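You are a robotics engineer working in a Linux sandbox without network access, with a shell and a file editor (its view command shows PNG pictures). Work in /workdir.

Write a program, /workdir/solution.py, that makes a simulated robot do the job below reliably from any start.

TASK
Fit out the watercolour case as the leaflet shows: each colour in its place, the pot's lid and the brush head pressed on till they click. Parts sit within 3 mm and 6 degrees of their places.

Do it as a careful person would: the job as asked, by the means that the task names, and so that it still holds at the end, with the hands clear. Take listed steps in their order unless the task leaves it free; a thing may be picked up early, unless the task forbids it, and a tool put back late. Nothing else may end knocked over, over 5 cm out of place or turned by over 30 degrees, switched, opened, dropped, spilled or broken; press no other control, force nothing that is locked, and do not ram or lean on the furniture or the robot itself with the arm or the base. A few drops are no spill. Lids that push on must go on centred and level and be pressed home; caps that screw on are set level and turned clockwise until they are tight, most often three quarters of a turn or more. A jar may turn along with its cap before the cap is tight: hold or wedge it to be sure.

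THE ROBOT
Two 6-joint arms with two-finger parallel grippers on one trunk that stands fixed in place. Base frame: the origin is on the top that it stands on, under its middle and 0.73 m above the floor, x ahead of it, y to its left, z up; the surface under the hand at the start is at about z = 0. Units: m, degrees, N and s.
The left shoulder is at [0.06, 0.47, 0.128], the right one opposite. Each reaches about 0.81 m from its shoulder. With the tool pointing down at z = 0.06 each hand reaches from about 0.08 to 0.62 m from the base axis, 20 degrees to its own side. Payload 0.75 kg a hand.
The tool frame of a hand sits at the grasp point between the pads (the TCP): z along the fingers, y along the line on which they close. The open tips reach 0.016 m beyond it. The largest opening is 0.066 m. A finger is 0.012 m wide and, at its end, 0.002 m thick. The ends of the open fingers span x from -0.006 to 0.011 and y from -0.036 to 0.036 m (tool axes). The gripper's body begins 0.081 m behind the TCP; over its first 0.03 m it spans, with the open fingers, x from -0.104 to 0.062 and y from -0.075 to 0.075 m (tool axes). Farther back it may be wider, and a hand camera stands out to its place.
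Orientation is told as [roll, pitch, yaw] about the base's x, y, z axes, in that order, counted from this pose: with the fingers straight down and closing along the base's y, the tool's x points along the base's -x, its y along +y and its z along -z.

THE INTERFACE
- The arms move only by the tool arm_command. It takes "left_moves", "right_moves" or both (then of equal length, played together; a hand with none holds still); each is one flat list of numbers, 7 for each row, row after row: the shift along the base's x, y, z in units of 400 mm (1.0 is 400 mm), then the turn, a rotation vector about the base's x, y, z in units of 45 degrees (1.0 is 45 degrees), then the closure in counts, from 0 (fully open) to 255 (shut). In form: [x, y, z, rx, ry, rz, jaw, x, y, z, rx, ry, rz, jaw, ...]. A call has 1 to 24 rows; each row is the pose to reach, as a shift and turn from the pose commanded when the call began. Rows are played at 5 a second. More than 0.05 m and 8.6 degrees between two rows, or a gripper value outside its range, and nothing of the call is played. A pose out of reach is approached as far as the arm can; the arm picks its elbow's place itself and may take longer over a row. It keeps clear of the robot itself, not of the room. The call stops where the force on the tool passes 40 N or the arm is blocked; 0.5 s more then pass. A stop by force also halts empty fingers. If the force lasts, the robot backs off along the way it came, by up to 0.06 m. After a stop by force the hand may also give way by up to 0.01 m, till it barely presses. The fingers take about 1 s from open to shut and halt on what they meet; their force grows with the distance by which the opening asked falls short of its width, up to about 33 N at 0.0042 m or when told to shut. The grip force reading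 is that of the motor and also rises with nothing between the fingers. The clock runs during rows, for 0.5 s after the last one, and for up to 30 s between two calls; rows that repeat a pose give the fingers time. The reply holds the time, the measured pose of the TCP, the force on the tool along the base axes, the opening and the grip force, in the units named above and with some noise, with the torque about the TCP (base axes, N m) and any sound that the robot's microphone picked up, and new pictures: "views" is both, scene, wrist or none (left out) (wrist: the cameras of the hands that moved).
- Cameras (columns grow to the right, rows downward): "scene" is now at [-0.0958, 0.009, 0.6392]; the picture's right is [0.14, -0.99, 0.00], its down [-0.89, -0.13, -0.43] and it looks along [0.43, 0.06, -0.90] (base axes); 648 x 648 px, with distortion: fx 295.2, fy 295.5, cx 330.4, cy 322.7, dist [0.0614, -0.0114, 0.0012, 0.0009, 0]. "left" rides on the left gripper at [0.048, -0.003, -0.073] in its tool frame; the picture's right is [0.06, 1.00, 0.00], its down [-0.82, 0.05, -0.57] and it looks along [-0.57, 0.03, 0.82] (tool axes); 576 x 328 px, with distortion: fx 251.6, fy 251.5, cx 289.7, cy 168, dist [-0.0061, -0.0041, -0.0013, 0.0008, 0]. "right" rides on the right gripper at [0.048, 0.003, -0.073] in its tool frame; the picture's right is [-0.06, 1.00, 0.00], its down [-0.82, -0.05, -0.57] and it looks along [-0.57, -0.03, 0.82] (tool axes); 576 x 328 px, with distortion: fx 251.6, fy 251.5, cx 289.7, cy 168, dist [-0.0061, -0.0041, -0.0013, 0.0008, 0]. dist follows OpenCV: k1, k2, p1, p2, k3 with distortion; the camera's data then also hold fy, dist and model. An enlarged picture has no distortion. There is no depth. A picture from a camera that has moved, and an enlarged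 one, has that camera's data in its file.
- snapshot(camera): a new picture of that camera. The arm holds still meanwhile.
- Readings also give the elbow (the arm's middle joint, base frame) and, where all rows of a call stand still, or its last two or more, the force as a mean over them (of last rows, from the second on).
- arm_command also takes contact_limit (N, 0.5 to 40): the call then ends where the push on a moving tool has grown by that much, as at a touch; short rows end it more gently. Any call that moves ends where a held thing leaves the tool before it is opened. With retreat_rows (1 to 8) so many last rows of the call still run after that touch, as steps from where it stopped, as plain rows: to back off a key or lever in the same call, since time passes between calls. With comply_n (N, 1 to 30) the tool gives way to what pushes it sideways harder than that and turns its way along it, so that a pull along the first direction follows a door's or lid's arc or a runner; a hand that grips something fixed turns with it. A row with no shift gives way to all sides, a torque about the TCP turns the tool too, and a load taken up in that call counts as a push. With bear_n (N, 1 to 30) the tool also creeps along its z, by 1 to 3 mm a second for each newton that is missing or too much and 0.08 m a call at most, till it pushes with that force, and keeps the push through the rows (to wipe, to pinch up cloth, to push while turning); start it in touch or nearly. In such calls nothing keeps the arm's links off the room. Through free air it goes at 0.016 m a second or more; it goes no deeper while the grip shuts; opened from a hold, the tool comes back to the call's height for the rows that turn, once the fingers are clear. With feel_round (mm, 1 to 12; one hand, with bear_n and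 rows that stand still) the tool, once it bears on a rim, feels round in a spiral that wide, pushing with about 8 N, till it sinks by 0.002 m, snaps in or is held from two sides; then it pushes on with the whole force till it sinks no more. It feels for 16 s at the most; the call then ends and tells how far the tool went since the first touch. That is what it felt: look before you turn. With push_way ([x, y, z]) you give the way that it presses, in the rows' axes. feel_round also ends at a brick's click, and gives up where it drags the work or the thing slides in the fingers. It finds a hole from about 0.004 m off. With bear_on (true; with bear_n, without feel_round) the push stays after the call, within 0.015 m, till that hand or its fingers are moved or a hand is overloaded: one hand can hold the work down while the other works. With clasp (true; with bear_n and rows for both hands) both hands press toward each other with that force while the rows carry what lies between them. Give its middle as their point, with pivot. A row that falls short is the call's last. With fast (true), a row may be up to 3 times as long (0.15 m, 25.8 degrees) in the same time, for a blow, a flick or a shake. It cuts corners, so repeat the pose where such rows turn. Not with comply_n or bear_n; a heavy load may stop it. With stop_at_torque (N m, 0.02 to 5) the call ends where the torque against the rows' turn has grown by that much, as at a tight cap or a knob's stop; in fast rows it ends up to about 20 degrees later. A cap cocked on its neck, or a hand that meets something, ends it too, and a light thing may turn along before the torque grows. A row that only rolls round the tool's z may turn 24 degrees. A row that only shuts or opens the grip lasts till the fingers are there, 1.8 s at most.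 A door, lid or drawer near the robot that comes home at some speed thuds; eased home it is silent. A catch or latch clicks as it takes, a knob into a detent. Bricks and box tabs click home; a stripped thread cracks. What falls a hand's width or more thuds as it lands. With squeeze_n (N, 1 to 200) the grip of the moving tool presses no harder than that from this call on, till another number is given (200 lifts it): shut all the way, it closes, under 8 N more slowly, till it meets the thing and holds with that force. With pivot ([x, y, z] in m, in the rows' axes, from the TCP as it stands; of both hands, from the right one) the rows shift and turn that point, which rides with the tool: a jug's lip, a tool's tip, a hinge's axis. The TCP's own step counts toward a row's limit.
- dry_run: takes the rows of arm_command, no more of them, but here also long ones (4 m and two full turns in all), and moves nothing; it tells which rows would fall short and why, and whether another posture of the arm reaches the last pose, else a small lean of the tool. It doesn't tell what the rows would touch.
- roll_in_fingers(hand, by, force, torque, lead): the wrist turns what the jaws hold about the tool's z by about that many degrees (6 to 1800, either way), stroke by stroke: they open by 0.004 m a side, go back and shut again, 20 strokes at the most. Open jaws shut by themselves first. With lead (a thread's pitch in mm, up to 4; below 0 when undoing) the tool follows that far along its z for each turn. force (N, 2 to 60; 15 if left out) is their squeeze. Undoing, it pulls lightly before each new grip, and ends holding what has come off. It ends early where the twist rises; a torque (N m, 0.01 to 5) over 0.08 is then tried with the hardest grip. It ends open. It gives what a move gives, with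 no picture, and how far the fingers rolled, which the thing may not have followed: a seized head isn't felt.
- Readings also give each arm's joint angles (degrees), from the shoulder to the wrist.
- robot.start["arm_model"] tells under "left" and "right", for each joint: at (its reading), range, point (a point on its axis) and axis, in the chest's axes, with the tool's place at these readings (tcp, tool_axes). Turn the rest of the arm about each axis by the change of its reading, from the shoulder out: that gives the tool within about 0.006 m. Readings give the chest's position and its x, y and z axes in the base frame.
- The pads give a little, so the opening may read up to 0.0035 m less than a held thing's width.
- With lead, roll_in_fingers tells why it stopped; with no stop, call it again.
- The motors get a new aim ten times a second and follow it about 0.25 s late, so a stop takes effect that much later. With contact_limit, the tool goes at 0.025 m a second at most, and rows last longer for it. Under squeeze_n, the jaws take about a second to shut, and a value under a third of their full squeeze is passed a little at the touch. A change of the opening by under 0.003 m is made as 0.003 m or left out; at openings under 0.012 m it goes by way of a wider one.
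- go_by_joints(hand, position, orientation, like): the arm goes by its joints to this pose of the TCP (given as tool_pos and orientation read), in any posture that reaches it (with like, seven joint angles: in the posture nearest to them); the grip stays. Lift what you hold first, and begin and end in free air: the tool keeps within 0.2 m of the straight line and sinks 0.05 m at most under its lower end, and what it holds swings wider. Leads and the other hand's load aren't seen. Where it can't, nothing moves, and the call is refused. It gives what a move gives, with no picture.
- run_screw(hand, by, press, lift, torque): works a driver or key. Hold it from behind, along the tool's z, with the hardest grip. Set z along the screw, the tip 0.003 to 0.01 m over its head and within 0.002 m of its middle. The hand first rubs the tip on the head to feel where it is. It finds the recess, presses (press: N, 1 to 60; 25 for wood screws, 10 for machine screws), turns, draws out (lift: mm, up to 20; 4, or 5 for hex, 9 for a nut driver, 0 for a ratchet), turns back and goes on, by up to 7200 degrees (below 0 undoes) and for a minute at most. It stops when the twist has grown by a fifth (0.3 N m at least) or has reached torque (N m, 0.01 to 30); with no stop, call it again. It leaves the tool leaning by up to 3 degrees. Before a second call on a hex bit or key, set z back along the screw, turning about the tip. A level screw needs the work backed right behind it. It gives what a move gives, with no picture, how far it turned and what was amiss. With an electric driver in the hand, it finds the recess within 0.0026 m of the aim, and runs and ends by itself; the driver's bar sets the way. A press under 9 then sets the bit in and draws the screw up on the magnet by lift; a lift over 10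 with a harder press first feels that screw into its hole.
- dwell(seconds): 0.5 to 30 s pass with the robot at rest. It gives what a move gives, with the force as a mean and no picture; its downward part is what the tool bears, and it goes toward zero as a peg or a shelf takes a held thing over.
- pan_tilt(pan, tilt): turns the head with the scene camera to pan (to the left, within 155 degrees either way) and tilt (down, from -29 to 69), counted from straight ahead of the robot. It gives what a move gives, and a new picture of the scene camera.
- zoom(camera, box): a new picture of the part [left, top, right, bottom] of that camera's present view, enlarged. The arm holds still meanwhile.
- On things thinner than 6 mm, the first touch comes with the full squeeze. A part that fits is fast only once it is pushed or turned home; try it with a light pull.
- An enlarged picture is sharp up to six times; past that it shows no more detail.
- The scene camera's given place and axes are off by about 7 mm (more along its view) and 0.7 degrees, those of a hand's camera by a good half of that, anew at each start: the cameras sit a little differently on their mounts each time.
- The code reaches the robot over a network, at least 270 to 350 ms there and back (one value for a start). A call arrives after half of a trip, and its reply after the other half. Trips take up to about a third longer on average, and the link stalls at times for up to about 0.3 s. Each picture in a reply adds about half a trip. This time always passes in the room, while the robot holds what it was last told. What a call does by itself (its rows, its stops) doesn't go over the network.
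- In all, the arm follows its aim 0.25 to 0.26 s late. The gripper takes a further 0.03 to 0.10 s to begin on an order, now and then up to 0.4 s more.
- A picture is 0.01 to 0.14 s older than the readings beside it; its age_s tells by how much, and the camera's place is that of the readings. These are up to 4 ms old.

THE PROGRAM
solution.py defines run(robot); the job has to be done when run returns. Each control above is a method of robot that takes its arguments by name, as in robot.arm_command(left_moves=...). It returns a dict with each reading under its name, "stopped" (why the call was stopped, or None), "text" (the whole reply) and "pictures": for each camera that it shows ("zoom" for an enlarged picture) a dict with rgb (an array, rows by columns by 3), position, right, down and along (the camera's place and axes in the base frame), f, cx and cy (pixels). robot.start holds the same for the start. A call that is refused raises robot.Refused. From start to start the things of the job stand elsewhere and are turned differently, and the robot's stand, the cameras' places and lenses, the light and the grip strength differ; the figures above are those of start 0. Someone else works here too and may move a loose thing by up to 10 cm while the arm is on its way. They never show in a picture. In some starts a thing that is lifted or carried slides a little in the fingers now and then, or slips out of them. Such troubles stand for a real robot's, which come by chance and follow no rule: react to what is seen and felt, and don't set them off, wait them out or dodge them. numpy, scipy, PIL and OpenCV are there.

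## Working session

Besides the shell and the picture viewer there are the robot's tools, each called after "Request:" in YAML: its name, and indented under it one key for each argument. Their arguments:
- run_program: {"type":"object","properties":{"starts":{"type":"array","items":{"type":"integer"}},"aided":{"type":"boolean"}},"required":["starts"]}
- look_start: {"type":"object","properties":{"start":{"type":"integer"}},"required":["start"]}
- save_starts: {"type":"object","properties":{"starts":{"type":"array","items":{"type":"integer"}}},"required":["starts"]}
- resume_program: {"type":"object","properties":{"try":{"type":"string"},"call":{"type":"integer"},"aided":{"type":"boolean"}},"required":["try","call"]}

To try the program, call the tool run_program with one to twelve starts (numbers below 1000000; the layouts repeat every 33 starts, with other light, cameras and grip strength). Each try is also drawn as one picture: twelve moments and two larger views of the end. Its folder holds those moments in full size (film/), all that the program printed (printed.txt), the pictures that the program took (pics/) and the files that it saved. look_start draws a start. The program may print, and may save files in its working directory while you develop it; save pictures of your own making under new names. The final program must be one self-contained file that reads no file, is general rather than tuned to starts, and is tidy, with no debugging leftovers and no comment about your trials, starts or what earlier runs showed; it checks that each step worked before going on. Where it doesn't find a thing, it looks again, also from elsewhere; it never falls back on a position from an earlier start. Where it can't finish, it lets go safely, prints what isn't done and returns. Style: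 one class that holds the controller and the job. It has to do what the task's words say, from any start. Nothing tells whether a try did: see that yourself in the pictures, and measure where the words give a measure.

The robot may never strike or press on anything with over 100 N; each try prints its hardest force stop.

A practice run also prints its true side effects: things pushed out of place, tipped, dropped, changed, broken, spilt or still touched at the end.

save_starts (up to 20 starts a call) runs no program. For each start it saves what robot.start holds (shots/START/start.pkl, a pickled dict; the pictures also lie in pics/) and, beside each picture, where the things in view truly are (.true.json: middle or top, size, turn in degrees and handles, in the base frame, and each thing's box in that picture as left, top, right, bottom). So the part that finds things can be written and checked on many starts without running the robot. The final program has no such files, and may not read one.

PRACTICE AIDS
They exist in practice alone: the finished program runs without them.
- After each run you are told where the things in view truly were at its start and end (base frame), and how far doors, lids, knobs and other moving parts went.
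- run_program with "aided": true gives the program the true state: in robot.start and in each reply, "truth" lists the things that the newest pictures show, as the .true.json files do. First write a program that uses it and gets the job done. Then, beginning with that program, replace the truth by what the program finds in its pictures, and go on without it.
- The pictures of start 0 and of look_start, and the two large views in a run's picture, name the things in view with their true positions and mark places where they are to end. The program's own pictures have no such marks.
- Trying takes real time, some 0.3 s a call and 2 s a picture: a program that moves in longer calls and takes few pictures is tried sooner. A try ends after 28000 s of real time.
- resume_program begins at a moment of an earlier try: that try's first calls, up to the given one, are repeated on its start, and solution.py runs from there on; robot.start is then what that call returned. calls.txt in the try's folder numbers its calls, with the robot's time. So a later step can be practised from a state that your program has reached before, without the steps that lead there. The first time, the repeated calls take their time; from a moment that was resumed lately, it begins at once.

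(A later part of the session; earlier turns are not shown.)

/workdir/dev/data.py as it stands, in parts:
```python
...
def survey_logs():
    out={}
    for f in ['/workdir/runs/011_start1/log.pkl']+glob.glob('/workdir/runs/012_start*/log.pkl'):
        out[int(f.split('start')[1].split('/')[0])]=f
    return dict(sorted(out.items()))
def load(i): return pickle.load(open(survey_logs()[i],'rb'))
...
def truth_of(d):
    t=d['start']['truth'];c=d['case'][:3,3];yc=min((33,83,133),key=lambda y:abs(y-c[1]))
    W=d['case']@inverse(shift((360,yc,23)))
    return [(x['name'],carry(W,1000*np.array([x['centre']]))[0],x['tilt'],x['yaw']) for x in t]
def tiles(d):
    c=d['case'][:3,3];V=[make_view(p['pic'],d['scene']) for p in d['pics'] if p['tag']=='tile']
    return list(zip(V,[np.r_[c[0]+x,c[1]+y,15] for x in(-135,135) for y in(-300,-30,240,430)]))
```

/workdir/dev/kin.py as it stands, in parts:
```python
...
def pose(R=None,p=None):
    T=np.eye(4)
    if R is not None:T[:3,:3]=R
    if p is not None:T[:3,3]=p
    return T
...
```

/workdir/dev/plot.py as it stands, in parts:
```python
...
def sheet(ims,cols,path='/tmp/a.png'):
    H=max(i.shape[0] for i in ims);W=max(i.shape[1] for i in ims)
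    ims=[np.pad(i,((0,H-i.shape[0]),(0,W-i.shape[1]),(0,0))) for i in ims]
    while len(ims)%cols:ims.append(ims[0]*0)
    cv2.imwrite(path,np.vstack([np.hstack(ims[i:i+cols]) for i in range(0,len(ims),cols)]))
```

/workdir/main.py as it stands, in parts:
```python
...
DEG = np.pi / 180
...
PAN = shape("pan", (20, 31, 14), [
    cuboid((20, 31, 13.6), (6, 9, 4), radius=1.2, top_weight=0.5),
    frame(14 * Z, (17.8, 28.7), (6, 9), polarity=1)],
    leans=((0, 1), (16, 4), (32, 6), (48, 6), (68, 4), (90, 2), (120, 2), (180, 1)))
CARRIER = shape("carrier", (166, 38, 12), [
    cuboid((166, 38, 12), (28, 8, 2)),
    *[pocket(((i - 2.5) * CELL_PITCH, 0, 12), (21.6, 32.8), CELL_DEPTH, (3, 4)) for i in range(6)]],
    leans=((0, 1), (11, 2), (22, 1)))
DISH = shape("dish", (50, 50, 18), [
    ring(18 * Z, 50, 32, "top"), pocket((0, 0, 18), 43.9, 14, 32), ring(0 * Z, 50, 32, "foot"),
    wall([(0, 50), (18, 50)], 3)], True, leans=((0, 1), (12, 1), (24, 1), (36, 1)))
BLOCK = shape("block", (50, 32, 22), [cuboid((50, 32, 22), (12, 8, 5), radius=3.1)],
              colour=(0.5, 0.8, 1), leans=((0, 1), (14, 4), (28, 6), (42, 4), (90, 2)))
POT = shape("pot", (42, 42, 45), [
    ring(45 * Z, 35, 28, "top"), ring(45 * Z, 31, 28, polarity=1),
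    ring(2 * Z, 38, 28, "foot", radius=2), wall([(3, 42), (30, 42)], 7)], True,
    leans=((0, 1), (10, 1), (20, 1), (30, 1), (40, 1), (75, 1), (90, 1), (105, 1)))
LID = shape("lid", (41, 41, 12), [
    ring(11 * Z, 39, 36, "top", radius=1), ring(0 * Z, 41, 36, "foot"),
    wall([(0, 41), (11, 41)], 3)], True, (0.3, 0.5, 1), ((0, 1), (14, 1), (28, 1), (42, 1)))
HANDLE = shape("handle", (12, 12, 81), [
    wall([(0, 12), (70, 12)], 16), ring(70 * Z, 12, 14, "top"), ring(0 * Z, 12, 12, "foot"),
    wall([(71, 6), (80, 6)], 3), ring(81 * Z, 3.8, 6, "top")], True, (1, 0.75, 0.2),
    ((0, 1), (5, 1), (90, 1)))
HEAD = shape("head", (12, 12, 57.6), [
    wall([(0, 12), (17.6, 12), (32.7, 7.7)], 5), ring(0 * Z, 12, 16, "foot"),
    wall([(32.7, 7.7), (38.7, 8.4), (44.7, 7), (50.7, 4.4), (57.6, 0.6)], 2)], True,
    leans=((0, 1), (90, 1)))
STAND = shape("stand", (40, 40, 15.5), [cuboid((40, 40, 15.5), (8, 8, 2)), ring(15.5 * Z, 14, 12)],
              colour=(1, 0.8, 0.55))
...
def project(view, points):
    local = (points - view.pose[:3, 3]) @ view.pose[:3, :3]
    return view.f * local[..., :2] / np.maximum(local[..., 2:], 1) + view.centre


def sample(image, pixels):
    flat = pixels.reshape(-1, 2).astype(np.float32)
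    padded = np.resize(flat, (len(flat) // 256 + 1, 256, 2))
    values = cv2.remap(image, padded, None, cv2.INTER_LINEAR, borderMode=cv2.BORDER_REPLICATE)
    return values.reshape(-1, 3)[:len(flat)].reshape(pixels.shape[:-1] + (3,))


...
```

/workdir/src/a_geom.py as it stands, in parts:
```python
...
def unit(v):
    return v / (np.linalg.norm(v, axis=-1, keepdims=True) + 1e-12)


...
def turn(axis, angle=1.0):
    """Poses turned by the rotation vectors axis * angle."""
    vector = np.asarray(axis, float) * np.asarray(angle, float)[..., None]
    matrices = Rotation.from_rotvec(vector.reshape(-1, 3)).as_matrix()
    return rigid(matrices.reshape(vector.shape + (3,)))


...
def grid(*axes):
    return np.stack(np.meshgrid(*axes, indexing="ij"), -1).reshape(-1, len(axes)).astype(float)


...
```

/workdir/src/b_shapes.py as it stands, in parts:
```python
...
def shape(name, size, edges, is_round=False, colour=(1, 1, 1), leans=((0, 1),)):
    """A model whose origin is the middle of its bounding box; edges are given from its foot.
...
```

```bash
cd /workdir/dev && python3 - <<'E'
import pickle,numpy as np,cv2
from plot import *
d=pickle.load(open('../runs/007_start0/log.pkl','rb'))
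print(d.keys());L=d['log'] if 'log' in d else None
print(len(L),L[0].keys())
ims=[]
for e in L:
    r=e.get('r',{})
    for k,p in (r.get('pictures') or {}).items():
        if k=='zoom':ims.append(np.ascontiguousarray(p['rgb'][...,::-1]))
print(len(ims))
ims=[i for i in ims if i.shape[0]<400]
sheet([cv2.resize(i,None,fx=.6,fy=.6,interpolation=cv2.INTER_AREA) for i in ims[:30]],5)
E
```

```text
dict_keys(['log', 'start'])
61 dict_keys(['h', 'tag', 'cmd', 'r'])
0Traceback (most recent call last):
  File "<stdin>", line 13, in <module>
  File "/workdir/dev/plot.py", line 18, in sheet
    H=max(i.shape[0] for i in ims);W=max(i.shape[1] for i in ims)
ValueError: max() iterable argument is empty
```

View /tmp/a.png

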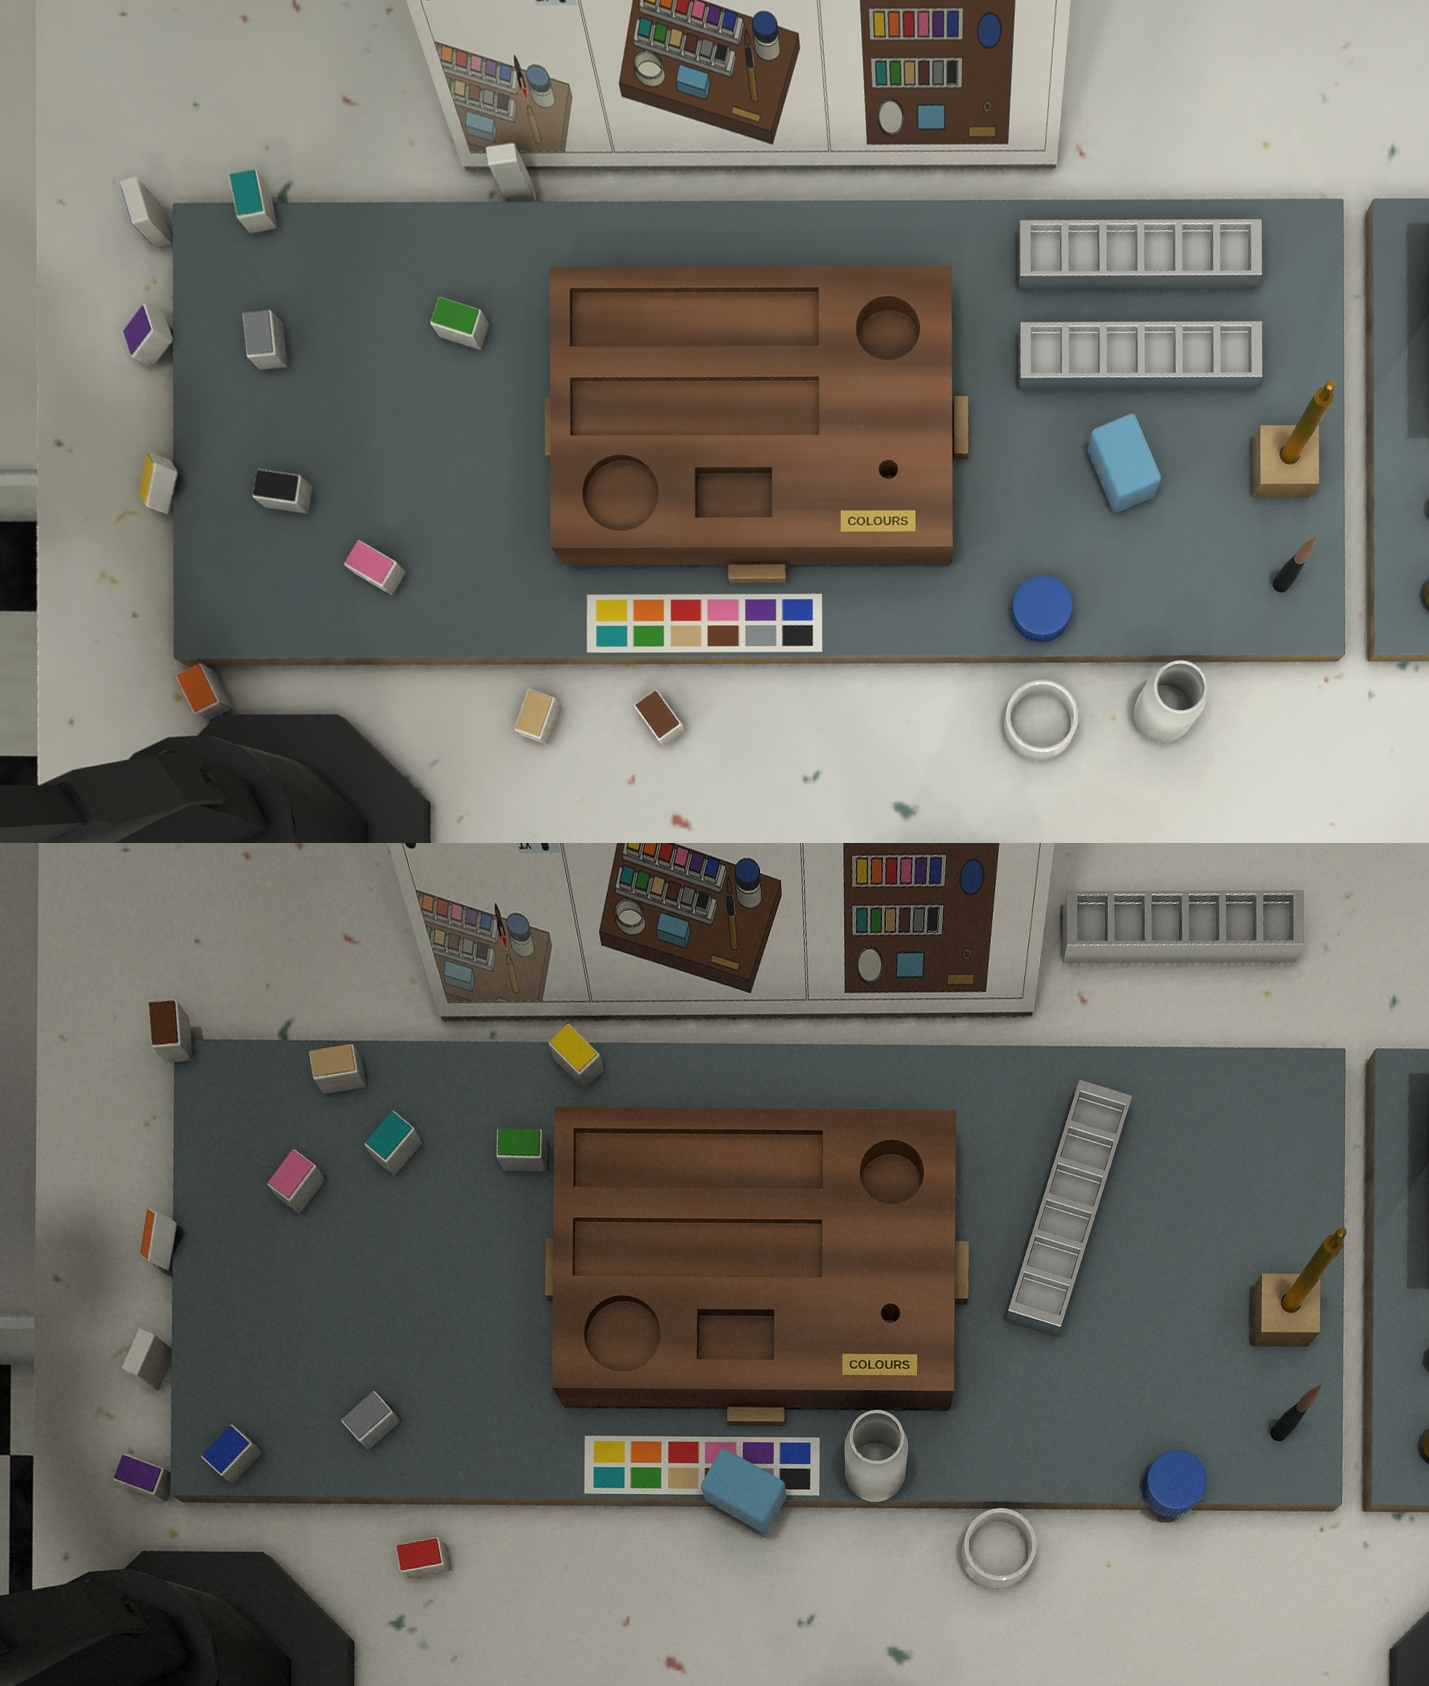

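```bash
cd /workdir/dev && ls ../runs/007_start0/pics | grep png | head -70 | tr '\n' ' '; python3 - <<'E'
import glob,cv2
from plot import *
F=sorted(glob.glob('../runs/007_start0/pics/*.png'));ims=[cv2.imread(f) for f in F]
ims=[i for i in ims if i.shape[0]<400];print(len(ims))
sheet([cv2.resize(i,None,fx=.5,fy=.5,interpolation=cv2.INTER_AREA) for i in ims[2::2][:25]],5)
E
```

```text
000_left.png 000_right.png 000_scene.png 002_zoom.png 005_zoom.png 007_zoom.png 013_zoom.png 015_zoom.png 020_zoom.png 023_zoom.png 025_zoom.png 030_zoom.png 033_zoom.png 037_zoom.png 040_zoom.png 045_zoom.png 049_zoom.png 054_zoom.png 056_zoom.png 061_zoom.png 064_zoom.png 068_zoom.png 070_zoom.png 074_zoom.png 077_zoom.png 24
```

View /tmp/a.png

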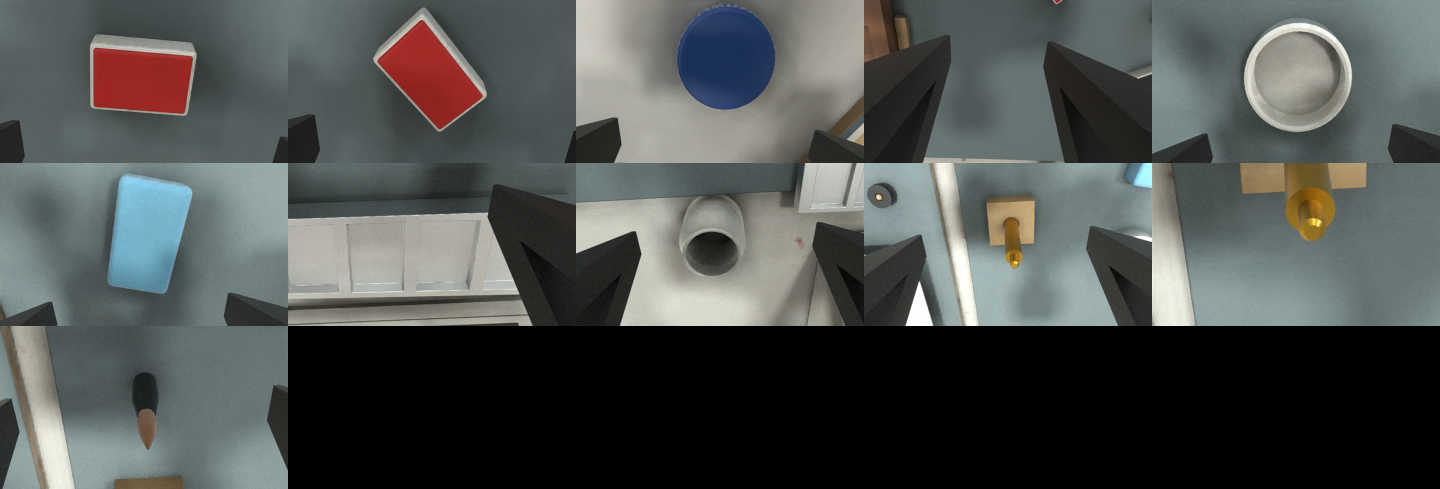

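```bash
cd /workdir/dev && cat > col2.py <<'E'
from data import *
M={m.name:m for m in(PAN,CARRIER,DISH,BLOCK,POT,LID,HANDLE,HEAD,STAND)}
S={}
for i in survey_logs():
    d=load(i);R=pickle.load(open(f'/tmp/det{i}.pkl','rb'));tr=truth_of(d);V=tiles(d);c=d['case'][:3,3]
    def col(p):
        v,_=min(V,key=lambda a:np.abs(a[1]-p)[:2].max());return sample(v.smooth,project(v,p))
    w=np.median([col(np.array([c[0]+x,c[1]+y,0])) for x,y in grid((-230,-200),np.arange(-300,200,20))],0)
    eye=d['scene'][:3,3]
    def add(k,p):S.setdefault(k,[]).append(col(p)/w)
    for n,p,tilt,yaw in tr:
        if tilt>2:continue
        Rz=turn(Z,yaw*DEG)[:3,:3]
        if 'block' in n:
            add('block top',p+11*Z);a=Rz[:,1]*np.sign(Rz[:,1]@(eye-p));add('block side',p+16*a)
        if 'carrier' in n:add('car top',p+6*Z+Rz[:,0]*80);add('car floor',p+1.5*Z+Rz[:,0]*13)
        if 'dish' in n:add('dish floor',p-5*Z);add('dish side',p+25*unit((eye-p)*[1,1,0]))
        if 'paint' in n:
            for k,h in((0,15.5),(1,10)):
                a=Rz[:,k]*np.sign(Rz[:,k]@(eye-p))
                if a@unit(eye-p)>.35:add('pan side %d'%(p[2]>12),p+h*a)
    for n,pts in dict(pot=[(21,-8),(17.5,18)],head=[(6,-20),(4,12)],stand=[(20,0)],handle=[(6,10)]).items():
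        t=max([t for t in R if t.name==n and t.share>.6 and t.pose[2,2]>.95],key=lambda t:t.coarse);p=t.pose[:3,3]
        if n=='stand':add('stand top',p+[-10,10,7.7]);add('stand side',p+[-20,0,0]);add('handle',p+[0,0,40]+6*unit((eye-p)*[1,1,0]));continue
        for r,z in pts:add(n+str(z),p+z*Z+r*unit((eye-p)*[1,1,0]))
    t=max([t for t in R if t.name=='lid' and col(t.pose[:3,3])[2]>1.8*col(t.pose[:3,3])[0]],key=lambda t:t.coarse);p=t.pose[:3,3];add('lid top',p+6*Z);add('lid side',p+20.5*unit((eye-p)*[1,1,0]))
for n in S:
    a=np.array(S[n]);m=np.median(a,0);k=a@m/(m@m);print(n,len(a),m,'k',k.min().round(2),k.max().round(2),'res',np.abs(a-k[:,None]*m).max(0))
E
python3 col2.py
```

```text
Traceback (most recent call last):
  File "/workdir/dev/col2.py", line 23, in <module>
    t=max([t for t in R if t.name==n and t.share>.6 and t.pose[2,2]>.95],key=lambda t:t.coarse);p=t.pose[:3,3]
ValueError: max() iterable argument is empty
```

```bash
cd /workdir/dev && sed -i 's/ and t.pose\[2,2\]>.95\]/]/' col2.py && python3 col2.py
```

```text
car top 17 [0.82 0.82 0.83] k 0.87 1.08 res [0.06 0.01 0.06]
car floor 17 [0.8  0.81 0.83] k 0.9 1.09 res [0.01 0.   0.01]
pan side 1 111 [0.38 0.36 0.33] k 0.51 2.8 res [0.28 0.17 0.38]
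pan side 0 48 [0.49 0.49 0.48] k 0.35 1.68 res [0.31 0.14 0.17]
dish floor 12 [0.94 0.94 0.94] k 0.97 1.1 res [0.01 0.   0.01]
dish side 12 [0.56 0.57 0.59] k 0.62 1.58 res [0.03 0.01 0.03]
block top 8 [0.5  0.75 0.92] k 0.91 1.1 res [0.01 0.01 0.01]
block side 8 [0.38 0.48 0.53] k 0.79 1.15 res [0.05 0.01 0.04]
pot-8 12 [0.74 0.74 0.72] k 0.75 1.75 res [0.05 0.03 0.08]
pot18 12 [0.88 0.9  0.89] k 0.61 1.52 res [0.03 0.03 0.06]
head-20 12 [0.11 0.12 0.13] k 0.9 6.99 res [0.12 0.01 0.09]
head12 12 [0.44 0.33 0.26] k 0.8 1.33 res [0.14 0.05 0.17]
stand top 12 [0.88 0.75 0.57] k 0.9 1.22 res [0.17 0.01 0.27]
stand side 12 [0.41 0.35 0.25] k 0.94 2.22 res [0.14 0.01 0.23]
handle 12 [0.4  0.32 0.09] k 0.95 1.43 res [0.12 0.04 0.4 ]
handle10 12 [0.67 0.65 0.64] k 0.4 1.05 res [0.1  0.05 0.16]
lid top 12 [0.3  0.47 0.83] k 0.85 1.11 res [0.06 0.02 0.04]
lid side 12 [0.28 0.36 0.51] k 0.36 1.3 res [0.1  0.05 0.09]
```

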